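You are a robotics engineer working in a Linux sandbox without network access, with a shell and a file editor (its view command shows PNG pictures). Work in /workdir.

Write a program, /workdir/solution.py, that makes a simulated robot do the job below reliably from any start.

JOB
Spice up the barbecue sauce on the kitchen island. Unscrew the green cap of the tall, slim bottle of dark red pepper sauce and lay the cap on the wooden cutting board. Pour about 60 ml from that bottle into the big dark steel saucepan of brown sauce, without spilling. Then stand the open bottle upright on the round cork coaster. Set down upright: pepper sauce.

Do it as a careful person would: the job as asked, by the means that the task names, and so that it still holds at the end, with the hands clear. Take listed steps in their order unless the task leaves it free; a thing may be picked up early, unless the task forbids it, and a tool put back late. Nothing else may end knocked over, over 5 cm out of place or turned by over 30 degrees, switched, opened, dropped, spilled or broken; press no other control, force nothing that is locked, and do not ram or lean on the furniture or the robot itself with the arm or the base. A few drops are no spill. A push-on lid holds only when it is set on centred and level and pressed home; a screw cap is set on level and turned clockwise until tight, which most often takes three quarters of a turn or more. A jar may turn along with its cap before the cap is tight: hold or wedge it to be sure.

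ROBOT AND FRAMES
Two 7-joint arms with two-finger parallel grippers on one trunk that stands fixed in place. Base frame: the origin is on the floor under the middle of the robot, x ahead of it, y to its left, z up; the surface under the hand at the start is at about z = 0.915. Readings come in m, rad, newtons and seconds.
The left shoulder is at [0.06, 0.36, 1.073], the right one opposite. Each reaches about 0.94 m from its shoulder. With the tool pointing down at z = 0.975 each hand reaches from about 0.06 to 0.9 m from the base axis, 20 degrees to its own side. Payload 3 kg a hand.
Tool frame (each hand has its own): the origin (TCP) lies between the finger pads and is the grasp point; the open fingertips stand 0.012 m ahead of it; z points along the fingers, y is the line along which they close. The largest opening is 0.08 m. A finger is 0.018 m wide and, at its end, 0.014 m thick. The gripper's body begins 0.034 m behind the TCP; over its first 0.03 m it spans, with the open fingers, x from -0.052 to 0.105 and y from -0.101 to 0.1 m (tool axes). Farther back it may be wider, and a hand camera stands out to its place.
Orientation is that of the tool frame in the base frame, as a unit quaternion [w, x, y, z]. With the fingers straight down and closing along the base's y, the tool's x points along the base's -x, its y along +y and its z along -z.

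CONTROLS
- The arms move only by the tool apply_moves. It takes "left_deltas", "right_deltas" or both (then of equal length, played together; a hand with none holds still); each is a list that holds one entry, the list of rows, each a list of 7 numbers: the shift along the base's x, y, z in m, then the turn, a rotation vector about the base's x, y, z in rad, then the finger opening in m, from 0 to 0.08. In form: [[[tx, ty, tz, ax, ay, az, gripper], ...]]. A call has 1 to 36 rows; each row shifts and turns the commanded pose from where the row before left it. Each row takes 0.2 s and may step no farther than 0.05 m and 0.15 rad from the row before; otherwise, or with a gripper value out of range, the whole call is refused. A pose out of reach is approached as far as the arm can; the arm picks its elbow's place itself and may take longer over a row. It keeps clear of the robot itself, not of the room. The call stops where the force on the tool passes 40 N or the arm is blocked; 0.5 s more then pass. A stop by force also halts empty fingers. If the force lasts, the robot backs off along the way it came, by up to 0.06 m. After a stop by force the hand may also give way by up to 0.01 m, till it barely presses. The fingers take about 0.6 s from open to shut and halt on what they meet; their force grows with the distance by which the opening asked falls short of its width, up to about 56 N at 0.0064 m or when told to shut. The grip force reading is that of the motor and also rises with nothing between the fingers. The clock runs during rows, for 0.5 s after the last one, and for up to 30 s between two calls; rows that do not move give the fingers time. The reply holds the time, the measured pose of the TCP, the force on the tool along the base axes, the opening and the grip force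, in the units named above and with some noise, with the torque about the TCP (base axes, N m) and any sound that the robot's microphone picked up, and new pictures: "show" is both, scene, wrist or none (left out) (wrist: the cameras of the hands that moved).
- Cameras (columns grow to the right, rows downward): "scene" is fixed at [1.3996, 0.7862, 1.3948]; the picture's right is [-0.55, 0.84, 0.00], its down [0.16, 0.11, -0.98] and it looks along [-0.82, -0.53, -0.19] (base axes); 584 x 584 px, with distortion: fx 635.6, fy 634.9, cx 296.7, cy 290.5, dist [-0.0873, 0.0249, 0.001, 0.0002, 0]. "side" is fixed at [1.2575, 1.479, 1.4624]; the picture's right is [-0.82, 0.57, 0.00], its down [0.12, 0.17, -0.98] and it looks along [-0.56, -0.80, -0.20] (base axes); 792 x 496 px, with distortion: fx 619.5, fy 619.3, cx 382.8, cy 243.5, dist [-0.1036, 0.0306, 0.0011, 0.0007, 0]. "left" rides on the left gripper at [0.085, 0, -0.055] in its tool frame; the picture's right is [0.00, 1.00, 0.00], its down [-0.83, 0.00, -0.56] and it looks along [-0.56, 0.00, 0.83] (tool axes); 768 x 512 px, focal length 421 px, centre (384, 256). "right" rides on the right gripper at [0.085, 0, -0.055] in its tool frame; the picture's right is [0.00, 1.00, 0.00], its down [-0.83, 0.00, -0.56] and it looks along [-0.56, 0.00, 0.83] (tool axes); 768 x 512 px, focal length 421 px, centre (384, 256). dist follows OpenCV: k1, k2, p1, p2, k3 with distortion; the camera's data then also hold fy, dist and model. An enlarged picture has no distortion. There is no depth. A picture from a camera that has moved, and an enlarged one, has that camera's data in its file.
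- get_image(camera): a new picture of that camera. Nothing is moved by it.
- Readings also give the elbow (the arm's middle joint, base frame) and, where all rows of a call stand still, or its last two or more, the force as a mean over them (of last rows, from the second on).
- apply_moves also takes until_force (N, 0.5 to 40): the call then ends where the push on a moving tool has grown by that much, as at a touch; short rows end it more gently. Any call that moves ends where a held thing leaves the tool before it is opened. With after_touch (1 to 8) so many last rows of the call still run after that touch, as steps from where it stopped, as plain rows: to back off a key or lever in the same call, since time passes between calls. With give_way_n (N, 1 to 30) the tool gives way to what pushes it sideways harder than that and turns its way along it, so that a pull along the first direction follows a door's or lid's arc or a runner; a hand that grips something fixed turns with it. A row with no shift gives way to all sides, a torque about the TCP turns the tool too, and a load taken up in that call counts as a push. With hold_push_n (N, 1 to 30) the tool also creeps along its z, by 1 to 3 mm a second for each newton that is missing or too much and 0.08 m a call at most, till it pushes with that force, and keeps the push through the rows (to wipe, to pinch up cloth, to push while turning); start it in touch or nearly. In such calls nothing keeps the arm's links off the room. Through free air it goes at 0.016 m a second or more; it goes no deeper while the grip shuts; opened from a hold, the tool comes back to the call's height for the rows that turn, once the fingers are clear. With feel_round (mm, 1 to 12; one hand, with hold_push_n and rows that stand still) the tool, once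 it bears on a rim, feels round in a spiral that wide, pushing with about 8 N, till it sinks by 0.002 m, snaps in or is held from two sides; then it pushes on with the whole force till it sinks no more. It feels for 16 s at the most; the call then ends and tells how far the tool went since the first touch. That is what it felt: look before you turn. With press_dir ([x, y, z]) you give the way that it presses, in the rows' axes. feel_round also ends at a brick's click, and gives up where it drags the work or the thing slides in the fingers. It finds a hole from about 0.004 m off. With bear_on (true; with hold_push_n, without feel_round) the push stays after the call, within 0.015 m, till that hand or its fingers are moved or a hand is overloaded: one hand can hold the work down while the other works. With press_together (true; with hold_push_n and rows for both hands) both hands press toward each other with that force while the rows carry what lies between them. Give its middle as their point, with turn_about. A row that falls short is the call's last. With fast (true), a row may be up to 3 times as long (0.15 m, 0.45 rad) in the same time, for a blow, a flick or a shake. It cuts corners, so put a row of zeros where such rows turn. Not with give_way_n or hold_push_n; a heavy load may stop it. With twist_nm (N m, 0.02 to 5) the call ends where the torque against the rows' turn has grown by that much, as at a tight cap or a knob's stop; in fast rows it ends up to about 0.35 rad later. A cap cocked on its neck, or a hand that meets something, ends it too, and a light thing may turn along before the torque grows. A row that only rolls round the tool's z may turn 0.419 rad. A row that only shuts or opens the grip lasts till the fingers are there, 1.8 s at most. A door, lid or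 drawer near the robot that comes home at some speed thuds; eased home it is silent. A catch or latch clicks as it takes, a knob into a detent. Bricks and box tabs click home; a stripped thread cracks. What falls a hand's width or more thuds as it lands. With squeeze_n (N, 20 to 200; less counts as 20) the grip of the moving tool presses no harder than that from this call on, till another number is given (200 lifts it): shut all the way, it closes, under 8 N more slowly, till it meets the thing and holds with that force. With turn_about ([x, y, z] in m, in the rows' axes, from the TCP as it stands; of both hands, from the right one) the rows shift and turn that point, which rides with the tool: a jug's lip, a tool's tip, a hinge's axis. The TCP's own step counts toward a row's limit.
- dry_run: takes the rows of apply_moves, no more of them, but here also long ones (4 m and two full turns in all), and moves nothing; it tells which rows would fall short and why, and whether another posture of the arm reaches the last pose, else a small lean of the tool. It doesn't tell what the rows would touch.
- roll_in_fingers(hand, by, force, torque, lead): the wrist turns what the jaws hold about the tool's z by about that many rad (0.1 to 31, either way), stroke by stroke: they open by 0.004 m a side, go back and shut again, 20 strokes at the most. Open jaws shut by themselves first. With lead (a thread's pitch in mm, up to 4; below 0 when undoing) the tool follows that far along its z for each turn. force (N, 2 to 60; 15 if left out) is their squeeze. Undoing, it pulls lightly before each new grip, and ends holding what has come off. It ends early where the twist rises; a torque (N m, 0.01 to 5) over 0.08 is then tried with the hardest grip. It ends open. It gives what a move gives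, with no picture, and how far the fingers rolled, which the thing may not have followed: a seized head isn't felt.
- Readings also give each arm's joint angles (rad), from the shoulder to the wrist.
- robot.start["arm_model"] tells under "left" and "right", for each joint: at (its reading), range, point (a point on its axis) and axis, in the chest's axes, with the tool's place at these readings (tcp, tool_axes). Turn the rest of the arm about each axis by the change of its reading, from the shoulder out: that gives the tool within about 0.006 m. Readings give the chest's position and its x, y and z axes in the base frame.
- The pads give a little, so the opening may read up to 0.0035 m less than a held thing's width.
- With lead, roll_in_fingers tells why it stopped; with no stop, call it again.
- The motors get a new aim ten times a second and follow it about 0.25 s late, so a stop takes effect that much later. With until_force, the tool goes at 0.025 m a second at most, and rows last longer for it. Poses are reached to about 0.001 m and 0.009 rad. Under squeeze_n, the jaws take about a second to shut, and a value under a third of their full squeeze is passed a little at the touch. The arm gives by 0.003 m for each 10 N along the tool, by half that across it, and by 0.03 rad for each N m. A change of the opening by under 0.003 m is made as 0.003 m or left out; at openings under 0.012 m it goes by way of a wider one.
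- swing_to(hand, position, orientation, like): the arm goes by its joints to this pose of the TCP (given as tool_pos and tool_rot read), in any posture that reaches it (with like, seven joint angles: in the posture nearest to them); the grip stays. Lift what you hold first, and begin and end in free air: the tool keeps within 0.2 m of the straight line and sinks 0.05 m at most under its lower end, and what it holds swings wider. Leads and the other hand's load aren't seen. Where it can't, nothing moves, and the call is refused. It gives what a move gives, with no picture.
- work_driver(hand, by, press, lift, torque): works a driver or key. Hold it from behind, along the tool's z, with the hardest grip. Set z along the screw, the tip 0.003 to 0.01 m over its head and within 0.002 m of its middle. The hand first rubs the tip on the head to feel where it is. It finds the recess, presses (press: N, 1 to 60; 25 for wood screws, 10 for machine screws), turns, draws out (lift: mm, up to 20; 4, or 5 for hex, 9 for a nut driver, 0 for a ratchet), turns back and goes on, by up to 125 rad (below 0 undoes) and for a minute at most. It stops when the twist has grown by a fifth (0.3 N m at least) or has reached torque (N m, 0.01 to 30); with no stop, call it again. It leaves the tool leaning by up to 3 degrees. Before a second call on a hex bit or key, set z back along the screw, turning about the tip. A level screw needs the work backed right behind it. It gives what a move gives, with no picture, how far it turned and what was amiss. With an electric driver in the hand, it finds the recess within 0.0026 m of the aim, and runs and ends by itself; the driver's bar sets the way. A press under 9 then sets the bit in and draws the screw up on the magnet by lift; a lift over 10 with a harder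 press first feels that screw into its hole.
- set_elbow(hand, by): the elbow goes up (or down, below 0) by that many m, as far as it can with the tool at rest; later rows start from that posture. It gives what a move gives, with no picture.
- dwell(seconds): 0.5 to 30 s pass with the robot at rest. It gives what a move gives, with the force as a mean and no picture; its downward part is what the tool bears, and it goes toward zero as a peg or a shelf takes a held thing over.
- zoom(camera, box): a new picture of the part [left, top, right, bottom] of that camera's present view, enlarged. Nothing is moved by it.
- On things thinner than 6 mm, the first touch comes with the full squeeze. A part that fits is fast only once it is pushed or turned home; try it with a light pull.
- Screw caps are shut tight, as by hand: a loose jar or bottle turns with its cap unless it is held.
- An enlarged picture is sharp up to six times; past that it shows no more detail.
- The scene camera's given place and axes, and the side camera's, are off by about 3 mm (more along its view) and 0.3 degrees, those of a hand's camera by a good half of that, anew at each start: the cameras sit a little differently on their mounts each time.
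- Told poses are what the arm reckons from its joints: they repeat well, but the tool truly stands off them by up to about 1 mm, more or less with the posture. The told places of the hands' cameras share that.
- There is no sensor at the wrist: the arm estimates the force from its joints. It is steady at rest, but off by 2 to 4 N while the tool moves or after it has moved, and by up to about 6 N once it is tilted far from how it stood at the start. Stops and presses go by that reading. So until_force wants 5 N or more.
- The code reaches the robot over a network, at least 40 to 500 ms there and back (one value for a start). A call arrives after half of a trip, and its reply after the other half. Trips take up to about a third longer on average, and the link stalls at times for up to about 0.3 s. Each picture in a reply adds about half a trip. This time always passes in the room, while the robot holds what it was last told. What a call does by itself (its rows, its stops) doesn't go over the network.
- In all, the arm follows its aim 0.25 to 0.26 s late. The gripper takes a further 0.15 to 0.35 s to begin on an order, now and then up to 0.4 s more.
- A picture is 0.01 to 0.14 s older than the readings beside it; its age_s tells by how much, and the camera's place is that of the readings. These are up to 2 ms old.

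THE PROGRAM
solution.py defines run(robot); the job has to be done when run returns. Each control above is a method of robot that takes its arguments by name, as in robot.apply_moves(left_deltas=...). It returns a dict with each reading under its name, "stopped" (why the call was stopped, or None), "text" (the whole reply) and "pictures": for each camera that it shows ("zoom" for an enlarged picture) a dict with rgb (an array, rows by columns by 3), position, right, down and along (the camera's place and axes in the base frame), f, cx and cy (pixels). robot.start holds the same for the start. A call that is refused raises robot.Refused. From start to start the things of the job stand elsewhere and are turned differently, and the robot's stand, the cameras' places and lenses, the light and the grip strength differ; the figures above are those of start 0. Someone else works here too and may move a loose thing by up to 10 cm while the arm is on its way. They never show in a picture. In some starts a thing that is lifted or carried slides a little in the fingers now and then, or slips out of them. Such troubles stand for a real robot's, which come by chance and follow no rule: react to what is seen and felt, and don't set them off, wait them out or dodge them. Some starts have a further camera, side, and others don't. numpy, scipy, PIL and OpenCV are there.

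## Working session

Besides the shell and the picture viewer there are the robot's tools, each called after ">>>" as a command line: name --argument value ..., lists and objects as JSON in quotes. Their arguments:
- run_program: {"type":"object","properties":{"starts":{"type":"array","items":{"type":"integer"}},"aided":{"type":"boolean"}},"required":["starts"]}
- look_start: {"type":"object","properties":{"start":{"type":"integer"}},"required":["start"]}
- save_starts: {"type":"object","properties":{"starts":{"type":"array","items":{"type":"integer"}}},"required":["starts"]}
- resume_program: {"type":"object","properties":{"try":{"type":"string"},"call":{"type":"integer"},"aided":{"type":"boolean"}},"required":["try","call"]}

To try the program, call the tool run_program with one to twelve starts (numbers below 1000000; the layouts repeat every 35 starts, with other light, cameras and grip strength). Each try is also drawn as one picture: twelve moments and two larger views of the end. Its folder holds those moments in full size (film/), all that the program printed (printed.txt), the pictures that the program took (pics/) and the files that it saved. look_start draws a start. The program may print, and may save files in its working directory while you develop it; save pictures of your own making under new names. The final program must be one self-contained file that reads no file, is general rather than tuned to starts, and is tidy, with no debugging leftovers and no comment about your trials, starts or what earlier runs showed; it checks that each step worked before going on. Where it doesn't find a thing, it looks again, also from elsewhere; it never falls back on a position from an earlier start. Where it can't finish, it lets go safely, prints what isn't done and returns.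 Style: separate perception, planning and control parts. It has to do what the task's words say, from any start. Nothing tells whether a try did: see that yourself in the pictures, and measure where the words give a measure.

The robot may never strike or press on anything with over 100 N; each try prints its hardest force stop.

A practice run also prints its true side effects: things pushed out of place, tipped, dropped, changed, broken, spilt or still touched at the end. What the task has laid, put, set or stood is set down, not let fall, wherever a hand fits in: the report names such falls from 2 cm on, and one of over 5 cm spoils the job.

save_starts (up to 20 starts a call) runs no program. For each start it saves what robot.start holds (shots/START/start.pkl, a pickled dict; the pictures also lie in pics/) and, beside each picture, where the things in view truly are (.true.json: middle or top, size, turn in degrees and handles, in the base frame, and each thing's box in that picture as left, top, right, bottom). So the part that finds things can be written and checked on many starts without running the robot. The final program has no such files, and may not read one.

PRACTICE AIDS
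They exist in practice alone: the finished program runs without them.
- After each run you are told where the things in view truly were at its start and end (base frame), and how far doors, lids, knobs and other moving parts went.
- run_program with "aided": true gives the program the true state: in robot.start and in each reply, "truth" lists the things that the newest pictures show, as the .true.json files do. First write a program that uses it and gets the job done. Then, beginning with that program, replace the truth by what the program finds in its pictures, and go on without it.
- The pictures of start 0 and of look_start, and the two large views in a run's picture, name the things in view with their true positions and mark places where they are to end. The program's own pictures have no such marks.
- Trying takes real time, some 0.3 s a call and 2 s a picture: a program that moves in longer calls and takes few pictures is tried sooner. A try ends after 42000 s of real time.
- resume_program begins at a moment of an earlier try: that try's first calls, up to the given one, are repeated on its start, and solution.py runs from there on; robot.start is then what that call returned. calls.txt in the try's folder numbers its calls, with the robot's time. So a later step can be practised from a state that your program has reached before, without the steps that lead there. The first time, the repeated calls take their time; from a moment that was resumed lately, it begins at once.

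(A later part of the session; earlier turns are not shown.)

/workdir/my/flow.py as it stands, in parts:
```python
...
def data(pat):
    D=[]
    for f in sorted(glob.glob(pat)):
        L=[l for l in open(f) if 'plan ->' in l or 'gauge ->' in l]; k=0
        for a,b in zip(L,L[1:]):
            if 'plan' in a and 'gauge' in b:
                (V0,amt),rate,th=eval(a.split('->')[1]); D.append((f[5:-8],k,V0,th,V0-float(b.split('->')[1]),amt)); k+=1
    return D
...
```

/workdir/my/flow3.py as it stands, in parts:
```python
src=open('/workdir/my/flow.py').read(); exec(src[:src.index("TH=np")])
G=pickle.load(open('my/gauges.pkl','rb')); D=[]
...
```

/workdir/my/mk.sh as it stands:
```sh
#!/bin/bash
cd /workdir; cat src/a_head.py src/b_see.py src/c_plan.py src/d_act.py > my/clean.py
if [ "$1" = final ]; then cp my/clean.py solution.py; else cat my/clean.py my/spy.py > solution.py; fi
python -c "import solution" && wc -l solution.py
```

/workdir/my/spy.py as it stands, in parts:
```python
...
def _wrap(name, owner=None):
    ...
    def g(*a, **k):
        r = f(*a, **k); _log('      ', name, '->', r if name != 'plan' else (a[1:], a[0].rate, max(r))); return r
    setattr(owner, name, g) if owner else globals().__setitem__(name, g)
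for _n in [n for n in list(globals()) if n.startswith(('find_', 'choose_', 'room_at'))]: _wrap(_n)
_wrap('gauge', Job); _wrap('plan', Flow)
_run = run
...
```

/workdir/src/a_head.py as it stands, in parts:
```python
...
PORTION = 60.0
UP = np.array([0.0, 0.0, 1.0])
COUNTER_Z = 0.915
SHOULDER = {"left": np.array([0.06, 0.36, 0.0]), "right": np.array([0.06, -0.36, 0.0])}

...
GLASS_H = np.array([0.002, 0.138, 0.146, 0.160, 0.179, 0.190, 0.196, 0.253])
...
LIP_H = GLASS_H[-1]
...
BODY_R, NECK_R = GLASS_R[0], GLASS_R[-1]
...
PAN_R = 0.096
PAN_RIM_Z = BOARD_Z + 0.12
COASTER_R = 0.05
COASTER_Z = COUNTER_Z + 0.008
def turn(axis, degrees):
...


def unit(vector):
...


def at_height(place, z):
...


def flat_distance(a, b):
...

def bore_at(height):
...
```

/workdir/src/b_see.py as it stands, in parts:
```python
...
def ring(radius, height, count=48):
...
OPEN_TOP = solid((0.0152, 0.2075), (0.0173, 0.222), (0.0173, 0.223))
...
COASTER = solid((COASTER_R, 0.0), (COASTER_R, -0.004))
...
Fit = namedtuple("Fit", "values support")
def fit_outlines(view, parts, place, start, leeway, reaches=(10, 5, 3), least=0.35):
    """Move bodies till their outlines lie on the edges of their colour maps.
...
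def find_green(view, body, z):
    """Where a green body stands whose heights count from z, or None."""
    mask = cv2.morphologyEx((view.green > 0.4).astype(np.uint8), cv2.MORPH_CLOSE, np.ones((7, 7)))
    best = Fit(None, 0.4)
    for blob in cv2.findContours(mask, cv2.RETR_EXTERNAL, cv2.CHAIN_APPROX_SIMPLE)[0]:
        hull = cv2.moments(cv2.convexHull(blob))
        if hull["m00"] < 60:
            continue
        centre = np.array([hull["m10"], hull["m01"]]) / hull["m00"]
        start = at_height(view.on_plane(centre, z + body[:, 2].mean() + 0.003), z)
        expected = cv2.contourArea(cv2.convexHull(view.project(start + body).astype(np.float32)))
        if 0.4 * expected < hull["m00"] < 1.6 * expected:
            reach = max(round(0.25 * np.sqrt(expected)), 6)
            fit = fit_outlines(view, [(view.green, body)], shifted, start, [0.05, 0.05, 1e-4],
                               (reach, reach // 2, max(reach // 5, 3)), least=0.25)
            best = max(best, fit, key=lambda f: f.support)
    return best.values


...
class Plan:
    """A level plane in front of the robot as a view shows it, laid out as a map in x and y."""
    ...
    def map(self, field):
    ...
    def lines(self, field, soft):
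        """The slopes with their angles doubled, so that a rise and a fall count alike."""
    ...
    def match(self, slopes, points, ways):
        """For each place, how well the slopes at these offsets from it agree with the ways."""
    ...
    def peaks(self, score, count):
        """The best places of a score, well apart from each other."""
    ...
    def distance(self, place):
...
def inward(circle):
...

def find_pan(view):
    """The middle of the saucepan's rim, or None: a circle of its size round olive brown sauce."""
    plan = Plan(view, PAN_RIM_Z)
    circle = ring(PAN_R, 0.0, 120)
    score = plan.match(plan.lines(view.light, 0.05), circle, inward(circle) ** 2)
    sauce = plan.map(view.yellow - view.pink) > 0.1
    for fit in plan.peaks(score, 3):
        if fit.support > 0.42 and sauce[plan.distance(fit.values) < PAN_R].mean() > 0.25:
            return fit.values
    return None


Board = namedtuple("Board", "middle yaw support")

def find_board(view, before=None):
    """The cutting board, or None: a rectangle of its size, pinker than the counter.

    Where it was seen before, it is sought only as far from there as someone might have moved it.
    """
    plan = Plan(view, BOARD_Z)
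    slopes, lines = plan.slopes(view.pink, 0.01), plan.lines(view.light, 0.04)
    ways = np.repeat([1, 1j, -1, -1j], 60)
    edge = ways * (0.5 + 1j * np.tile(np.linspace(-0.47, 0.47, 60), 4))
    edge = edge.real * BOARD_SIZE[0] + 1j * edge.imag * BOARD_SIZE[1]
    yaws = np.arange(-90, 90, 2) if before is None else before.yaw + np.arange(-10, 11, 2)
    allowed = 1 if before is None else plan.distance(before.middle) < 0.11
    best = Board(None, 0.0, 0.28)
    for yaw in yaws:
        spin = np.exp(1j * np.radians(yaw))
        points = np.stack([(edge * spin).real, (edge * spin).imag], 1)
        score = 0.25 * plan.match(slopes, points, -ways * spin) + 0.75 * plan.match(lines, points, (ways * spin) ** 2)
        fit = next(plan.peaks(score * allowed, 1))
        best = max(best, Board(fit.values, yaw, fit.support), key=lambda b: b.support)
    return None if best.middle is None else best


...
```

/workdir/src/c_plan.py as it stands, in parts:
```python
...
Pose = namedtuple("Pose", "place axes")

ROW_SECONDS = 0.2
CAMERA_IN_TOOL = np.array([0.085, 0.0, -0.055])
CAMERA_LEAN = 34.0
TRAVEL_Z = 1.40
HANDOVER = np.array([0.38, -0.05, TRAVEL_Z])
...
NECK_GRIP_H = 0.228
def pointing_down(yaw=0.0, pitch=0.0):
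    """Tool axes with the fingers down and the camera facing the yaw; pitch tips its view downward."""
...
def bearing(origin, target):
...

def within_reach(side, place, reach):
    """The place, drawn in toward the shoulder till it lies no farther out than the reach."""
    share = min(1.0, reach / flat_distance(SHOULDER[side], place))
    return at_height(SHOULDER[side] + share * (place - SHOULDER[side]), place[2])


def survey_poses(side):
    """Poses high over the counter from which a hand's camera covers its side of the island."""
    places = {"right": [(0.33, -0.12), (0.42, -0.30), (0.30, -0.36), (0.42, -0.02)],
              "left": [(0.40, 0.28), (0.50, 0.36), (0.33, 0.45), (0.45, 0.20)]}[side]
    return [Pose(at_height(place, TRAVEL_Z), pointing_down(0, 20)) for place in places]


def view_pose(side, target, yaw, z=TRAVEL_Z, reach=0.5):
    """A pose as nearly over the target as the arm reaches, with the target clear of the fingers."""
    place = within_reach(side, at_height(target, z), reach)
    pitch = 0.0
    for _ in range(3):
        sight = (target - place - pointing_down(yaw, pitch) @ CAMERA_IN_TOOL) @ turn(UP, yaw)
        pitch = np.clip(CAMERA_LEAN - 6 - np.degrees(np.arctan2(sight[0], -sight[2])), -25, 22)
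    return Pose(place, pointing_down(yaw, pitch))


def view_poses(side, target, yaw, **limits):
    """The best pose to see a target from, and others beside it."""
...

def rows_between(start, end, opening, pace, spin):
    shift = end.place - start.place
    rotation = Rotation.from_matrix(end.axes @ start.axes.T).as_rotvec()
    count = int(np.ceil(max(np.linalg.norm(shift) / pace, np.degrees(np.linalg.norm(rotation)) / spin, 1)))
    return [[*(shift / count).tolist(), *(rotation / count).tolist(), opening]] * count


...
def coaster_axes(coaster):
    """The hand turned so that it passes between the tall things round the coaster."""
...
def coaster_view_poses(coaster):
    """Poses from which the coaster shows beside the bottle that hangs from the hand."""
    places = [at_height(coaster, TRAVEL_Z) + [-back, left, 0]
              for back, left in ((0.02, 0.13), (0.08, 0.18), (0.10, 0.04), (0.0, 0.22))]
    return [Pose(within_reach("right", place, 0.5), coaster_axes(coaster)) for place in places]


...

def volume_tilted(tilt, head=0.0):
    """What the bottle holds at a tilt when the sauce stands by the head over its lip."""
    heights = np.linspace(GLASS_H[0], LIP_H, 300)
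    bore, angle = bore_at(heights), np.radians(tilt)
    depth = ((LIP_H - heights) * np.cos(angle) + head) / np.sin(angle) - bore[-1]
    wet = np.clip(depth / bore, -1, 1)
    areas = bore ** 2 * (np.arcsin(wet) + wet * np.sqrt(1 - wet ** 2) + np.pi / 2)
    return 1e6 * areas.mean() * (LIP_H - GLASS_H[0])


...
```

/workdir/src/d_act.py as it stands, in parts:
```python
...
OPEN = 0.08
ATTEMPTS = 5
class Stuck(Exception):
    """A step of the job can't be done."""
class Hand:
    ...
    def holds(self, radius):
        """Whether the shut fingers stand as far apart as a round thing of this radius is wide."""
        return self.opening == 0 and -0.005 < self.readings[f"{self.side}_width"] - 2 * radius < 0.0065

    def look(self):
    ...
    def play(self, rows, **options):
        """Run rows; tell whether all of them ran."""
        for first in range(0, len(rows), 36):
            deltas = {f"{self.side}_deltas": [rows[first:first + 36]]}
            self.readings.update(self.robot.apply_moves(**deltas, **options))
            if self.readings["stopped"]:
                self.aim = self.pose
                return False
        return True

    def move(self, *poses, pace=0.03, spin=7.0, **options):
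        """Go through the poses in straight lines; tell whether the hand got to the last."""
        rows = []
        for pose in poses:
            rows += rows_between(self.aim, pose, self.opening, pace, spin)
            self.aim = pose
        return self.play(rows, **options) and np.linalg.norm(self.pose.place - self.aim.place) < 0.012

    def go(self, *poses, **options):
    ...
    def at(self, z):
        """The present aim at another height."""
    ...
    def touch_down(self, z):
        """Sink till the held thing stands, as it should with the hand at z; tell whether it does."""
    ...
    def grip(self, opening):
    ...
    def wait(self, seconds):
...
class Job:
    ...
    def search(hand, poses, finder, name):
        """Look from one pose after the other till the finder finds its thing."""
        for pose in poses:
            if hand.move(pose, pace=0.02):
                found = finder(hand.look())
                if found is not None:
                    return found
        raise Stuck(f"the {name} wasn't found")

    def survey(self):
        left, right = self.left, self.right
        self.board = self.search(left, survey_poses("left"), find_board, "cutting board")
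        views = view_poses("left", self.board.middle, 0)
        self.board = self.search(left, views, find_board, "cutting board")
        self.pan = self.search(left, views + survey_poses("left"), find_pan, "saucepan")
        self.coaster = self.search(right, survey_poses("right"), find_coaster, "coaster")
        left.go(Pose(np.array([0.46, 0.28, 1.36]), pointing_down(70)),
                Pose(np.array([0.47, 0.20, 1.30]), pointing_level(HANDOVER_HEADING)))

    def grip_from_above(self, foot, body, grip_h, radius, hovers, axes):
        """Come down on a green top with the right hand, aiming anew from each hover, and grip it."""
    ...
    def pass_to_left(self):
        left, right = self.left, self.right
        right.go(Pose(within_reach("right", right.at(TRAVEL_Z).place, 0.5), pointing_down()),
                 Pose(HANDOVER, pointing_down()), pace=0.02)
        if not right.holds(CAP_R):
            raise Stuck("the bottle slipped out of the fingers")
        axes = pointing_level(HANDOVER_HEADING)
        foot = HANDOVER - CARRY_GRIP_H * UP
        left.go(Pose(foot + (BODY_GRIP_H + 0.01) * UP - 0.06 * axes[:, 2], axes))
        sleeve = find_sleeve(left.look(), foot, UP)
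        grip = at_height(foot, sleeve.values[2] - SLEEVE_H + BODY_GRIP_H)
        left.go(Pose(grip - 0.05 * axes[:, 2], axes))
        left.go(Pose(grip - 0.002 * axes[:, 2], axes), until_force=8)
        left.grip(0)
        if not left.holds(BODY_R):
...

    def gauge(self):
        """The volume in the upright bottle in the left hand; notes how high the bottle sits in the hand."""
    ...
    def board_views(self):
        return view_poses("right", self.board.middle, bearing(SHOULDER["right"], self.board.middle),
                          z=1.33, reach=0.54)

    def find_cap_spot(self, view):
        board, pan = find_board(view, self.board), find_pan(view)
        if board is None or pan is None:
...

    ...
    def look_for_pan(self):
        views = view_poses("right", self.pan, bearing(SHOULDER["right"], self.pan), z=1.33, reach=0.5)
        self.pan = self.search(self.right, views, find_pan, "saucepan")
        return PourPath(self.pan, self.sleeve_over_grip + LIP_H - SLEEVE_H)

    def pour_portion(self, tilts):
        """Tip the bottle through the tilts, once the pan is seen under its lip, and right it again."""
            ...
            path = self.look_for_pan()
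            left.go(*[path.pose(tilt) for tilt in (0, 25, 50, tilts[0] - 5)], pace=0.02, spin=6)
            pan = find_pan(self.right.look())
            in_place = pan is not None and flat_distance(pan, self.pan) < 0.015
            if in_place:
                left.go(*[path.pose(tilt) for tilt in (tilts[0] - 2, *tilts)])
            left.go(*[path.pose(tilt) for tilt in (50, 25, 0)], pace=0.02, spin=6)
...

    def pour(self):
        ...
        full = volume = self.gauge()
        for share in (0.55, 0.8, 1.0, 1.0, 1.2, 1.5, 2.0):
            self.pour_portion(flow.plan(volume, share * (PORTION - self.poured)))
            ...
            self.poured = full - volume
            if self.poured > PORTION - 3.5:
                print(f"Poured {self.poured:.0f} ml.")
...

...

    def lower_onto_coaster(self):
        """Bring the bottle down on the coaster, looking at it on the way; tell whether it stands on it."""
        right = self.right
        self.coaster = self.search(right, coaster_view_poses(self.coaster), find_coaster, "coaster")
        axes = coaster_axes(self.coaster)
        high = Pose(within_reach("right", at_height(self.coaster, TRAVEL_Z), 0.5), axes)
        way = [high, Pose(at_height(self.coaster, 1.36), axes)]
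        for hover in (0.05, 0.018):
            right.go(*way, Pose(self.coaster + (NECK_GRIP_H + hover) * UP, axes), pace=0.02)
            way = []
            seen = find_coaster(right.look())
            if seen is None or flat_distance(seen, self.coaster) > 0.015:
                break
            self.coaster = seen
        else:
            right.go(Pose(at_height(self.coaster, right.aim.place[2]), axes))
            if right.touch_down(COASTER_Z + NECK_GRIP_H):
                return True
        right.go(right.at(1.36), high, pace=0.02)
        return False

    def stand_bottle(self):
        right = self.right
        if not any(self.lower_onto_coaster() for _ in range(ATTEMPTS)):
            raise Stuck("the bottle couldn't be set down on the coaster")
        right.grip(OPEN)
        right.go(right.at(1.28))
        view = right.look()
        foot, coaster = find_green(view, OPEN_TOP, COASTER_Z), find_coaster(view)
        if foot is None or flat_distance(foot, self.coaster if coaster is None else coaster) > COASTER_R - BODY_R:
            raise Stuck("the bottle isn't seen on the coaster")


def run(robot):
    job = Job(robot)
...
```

```bash
cd /workdir && python - <<'E'
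s=open('src/a_head.py').read()
s=s.replace('''SHOULDER = {"left": np.array([0.06, 0.36, 0.0]), "right": np.array([0.06, -0.36, 0.0])}''','''SHOULDER = {"left": np.array([0.06, 0.36, 1.073]), "right": np.array([0.06, -0.36, 1.073])}
FARTHEST_MOVED = 0.11''')
open('src/a_head.py','w').write(s)

s=open('src/b_see.py').read()
s=s.replace('''    best = Fit(None, 0.4)
    for peak in plan.peaks(score, 8):''','''    best = Fit(None, 0.55)
    for peak in plan.peaks(score, 8):''')
a=s.index('def find_pan'); b=s.index('Board = namedtuple')
s=s[:a]+'''def find_coaster_under_bottle(view, before):
    """The middle of the half hidden coaster if it still lies about where it was seen before, else None."""
    fit = fit_outlines(view, [(view.pink + view.yellow, COASTER)], shifted, before, [0.01, 0.01, 1e-4], least=0.09)
    return fit.values if fit.support > 0.5 and flat_distance(fit.values, before) < 0.015 else None


def find_pan(view, before=None):
    """The middle of the saucepan's rim, or None: a circle of its size round olive brown sauce.

    Where it was seen before, the best such circle near that place is taken, whatever lies in it.
    """
    plan = Plan(view, PAN_RIM_Z)
    circle = ring(PAN_R, 0.0, 120)
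    score = plan.match(plan.lines(view.light, 0.05), circle, inward(circle) ** 2)
    if before is not None:
        fit = next(plan.peaks(score * (plan.distance(before) < FARTHEST_MOVED), 1))
        return fit.values if fit.support > 0.38 else None
    sauce = plan.map(view.yellow - view.pink) > 0.1
    for fit in plan.peaks(score, 3):
        if fit.support > 0.55 and sauce[plan.distance(fit.values) < PAN_R].mean() > 0.25:
            return fit.values
    return None


'''+s[b:]
s=s.replace("plan.distance(before.middle) < 0.11","plan.distance(before.middle) < FARTHEST_MOVED").replace("best = Board(None, 0.0, 0.28)","best = Board(None, 0.0, 0.26)")
open('src/b_see.py','w').write(s)

s=open('src/c_plan.py').read()
a=s.index('def within_reach'); b=s.index('def survey_poses')
s=s[:a]+'''def stretch(side, pose):
    """How far the wrist's centre is from the shoulder in a pose."""
    fingers = pose.axes[:, 2]
    flange = pose.place - 0.21 * fingers - SHOULDER[side]
    return np.linalg.norm(flange - 0.088 * unit(flange - (flange @ fingers) * fingers))


def within_reach(side, pose):
    """The pose, drawn in toward the shoulder as far as the arm needs to reach it with ease."""
    step = 0.005 * unit(at_height(SHOULDER[side] - pose.place, 0))
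    while stretch(side, pose) > 0.685:
        pose = Pose(pose.place + step, pose.axes)
    return pose


'''+s[b:]
a=s.index('def view_pose('); b=s.index('def rows_between')
s=s[:a]+'''def view_poses(side, target, yaw, z, farthest):
    """Poses that keep a target clear of the fingers in the picture: the best one, and others beside it.

    The hand comes as nearly over the target as it can without going farther out from its shoulder.
    """
    share = min(1.0, farthest / flat_distance(SHOULDER[side], target))
    place = at_height(SHOULDER[side] + share * (target - SHOULDER[side]), z)
    pitch = 0.0
    for _ in range(3):
        sight = (target - place - pointing_down(yaw, pitch) @ CAMERA_IN_TOOL) @ turn(UP, yaw)
        pitch = np.clip(CAMERA_LEAN - 6 - np.degrees(np.arctan2(sight[0], -sight[2])), -25, 22)
    return [within_reach(side, Pose(place + turn(UP, yaw) @ [-back, left, 0], pointing_down(yaw, pitch)))
            for back, left in ((0.0, 0.0), (0.0, -0.08), (0.05, 0.06), (0.12, 0.0))]


'''+s[b:]
s=s.replace('''    return [Pose(at_height(place, TRAVEL_Z), pointing_down(0, 20)) for place in places]''','''    return [within_reach(side, Pose(at_height(place, TRAVEL_Z), pointing_down(0, 20))) for place in places]''')
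s=s.replace('''[Pose(within_reach("right", place, 0.5), coaster_axes(coaster)) for place in places]
''','''[within_reach("right", Pose(place, coaster_axes(coaster))) for place in places]


def way_down(place, axes):
    """The right hand's poses from the travel height to just over the tall things at a place."""
    return [within_reach("right", Pose(at_height(place, z), axes)) for z in (TRAVEL_Z, TRAVEL_Z - 0.05)]
''')
a=s.index('def volume_tilted')
s=s[:a]+'''def volume_tilted(tilt):
    """What the bottle holds at a tilt when the sauce just reaches its lip."""
    heights = np.linspace(GLASS_H[0], LIP_H, 300)
    bore = bore_at(heights)
    wet = np.clip(((LIP_H - heights) / np.tan(np.radians(tilt)) - bore[-1]) / bore, -1, 1)
    areas = bore ** 2 * (np.arcsin(wet) + wet * np.sqrt(1 - wet ** 2) + np.pi / 2)
    return 1e6 * areas.mean() * (LIP_H - GLASS_H[0])


class Flow:
    """How the thick sauce runs in one portion.

    It starts to run a little past the tilt at which it reaches the lip, and each further degree adds
    the same amount. That lag is corrected by each portion that is measured.
    """

    AMOUNT_PER_DEGREE = 13.0

    def __init__(self):
        self.lag = 1.55

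    def tilts(self, volume, amount):
        """The tilt in each row of a portion: up from short of the brink, a hold, and back."""
        brink = brentq(lambda tilt: volume_tilted(tilt) - volume, 30, 110)
        most = brink + self.lag + amount / self.AMOUNT_PER_DEGREE
        return [brink - 9, brink - 6, *np.linspace(brink - 4, most, 6), *[most] * 14,
                *np.linspace(most, brink - 8, 5)[1:], *[brink - 8] * 5]

    def learn(self, wanted, poured):
        self.lag += np.clip(0.7 * (wanted - poured) / self.AMOUNT_PER_DEGREE, -0.6, 0.6)
'''
s=s.replace("ROW_SECONDS = 0.2\n","")
open('src/c_plan.py','w').write(s)

s=open('src/d_act.py').read()
s=s.replace("-0.005 < self.readings[f\"{self.side}_width\"] - 2 * radius < 0.0065","-0.004 < self.readings[f\"{self.side}_width\"] - 2 * radius < 0.003")
s=s.replace('''            if self.readings["stopped"]:
''','''            if self.readings["stopped"] or "out of reach" in self.readings["text"]:
''')
s=s.replace('''        return self.play(rows, **options) and np.linalg.norm(self.pose.place - self.aim.place) < 0.012
''','''        return self.play(rows, **options)
''')
s=s.replace('''            if hand.move(pose, pace=0.02):
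                found = finder(hand.look())
                if found is not None:
                    return found
''','''            hand.move(pose, pace=0.02)
            found = finder(hand.look())
            if found is not None:
                return found
''')
s=s.replace('''views = view_poses("left", self.board.middle, 0)''','''views = view_poses("left", self.board.middle, 0, TRAVEL_Z, 0.5)''')
s=s.replace('''        right.go(Pose(within_reach("right", right.at(TRAVEL_Z).place, 0.5), pointing_down()),
                 Pose(HANDOVER, pointing_down()), pace=0.02)
''','''        right.go(*reversed(way_down(self.home, pointing_down())), Pose(HANDOVER, pointing_down()), pace=0.02)
''')
s=s.replace('''        return view_poses("right", self.board.middle, bearing(SHOULDER["right"], self.board.middle),
                          z=1.33, reach=0.54)''','''        return view_poses("right", self.board.middle, bearing(SHOULDER["right"], self.board.middle), 1.33, 0.54)''')
s=s.replace("find_board(view, self.board), find_pan(view)","find_board(view, self.board), find_pan(view, self.pan)")
s=s.replace('''z=1.33, reach=0.5)
        self.pan = self.search(self.right, views, find_pan, "saucepan")''','''1.33, 0.5)
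        self.pan = self.search(self.right, views, lambda view: find_pan(view, self.pan), "saucepan")''')
s=s.replace("(0, 25, 50, tilts[0] - 5)","(0, 25, 50, tilts[0])").replace("pan = find_pan(self.right.look())","pan = find_pan(self.right.look(), self.pan)").replace("for tilt in (tilts[0] - 2, *tilts)]","for tilt in tilts[1:]]")
a=s.index('        for share in (0.55'); b=s.index('            if self.poured > PORTION')
s=s[:a]+'''        for portion in range(ATTEMPTS + 1):
            wanted = PORTION - self.poured if portion else 0.6 * PORTION
            self.pour_portion(flow.tilts(volume, wanted))
            left.wait(2)
            before, volume = volume, self.gauge()
            flow.learn(wanted, before - volume)
            self.poured = full - volume
'''+s[b:]
s=s.replace("PORTION - 3.5","PORTION - 4")
a=s.index('    def lower_onto_coaster'); b=s.index('def run(robot)')
s=s[:a]+'''    def lower_onto_coaster(self):
        """Bring the bottle down on the coaster, looking at it on the way; tell whether it stands on it."""
        right = self.right
        self.coaster = self.search(right, coaster_view_poses(self.coaster), find_coaster, "coaster")
        axes = coaster_axes(self.coaster)
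        right.go(*way_down(self.coaster, axes), Pose(self.coaster + (NECK_GRIP_H + 0.04) * UP, axes), pace=0.02)
        seen = find_coaster_under_bottle(right.look(), self.coaster)
        if seen is None:
            return False
        self.coaster = seen
        right.go(Pose(self.coaster + (NECK_GRIP_H + 0.025) * UP, axes))
        return (right.touch_down(COASTER_Z + NECK_GRIP_H)
                and find_coaster_under_bottle(right.look(), self.coaster) is not None)

    def stand_bottle(self):
        right = self.right
        for _ in range(ATTEMPTS):
            if self.lower_onto_coaster():
                right.grip(OPEN)
                right.go(right.at(1.28))
                foot = self.search(right, [right.aim, *coaster_view_poses(self.coaster)],
                                   lambda view: find_green(view, OPEN_TOP, COASTER_Z), "standing bottle")
                if flat_distance(foot, self.coaster) < COASTER_R - BODY_R - 0.003:
                    return
                if not self.grip_from_above(foot, OPEN_TOP, NECK_GRIP_H, NECK_R, (0.055,), right.aim.axes):
                    break
            right.go(*reversed(way_down(right.aim.place, right.aim.axes)), pace=0.02)
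        raise Stuck("the bottle couldn't be stood on the coaster")


'''+s[b:]
open('src/d_act.py','w').write(s)

s=open('my/spy.py').read()
s=s.replace("_wrap('plan', Flow)","_wrap('tilts', Flow)").replace("r if name != 'plan' else (a[1:], a[0].rate, max(r))","r if name != 'tilts' else (a[1:], a[0].lag, max(r))")
open('my/spy.py','w').write(s)
s=open('my/flow.py').read()
s=s.replace("if 'plan ->' in l or","if 'plan ->' in l or 'tilts ->' in l or").replace("if 'plan' in a and","if 'gauge' not in a and")
open('my/flow.py','w').write(s)
E
cat > my/rep.py <<'E'
import sys,glob,re
for run in sorted(glob.glob(sys.argv[1]),key=lambda r:int(r.split('start')[1])):
    L=open(run+'/log.txt').read().split('\n'); out=[]
    P=[i for i,l in enumerate(L) if 'tilts ->' in l]; G=[(i,float(l.split('->')[1])) for i,l in enumerate(L) if 'gauge ->' in l]
    pr=[]
    for i in P:
        (V,w),lag,m=eval(L[i].split('->')[1]); nx=[g for j,g in G if j>i]
        if nx: pr.append('%.0f/%.0f'%(V-nx[0],w))
    V0=eval(L[P[0]].split('->')[1])[0][0] if P else 0
    none=[re.search(r'pic(\d+) \w+ (\S+)',next(x for x in L[i::-1] if ' pic' in x)).group(1)+':'+l.split()[0][5:] for i,l in enumerate(L) if '-> None' in l]
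    stops=[l.split()[0]+' '+l.split()[2].split('.')[0]+':'+l.split(' g')[1][5:70] for l in L if l.startswith('#') and len(l.split(' g')[1].split())>1 and 'changed by as much' not in l and 'come off' not in l]
    tl=max([float(m.group(1)) for l in L for m in [re.search(r'tilt (\d+) inhand',l)] if m and 'pour_portion' not in l]+[0])
    print(run[5:],'V0 %.0f'%V0,pr,'None',none,'maxtilt',tl,[l for l in L if l.startswith('END')],'\n   ' if stops or any('MOVED' in l for l in L) else '',stops or '',[l for l in L if 'MOVED' in l] or '',open(run+'/printed.txt').read().strip())
E
my/mk.sh
```

```text
929 solution.py
```

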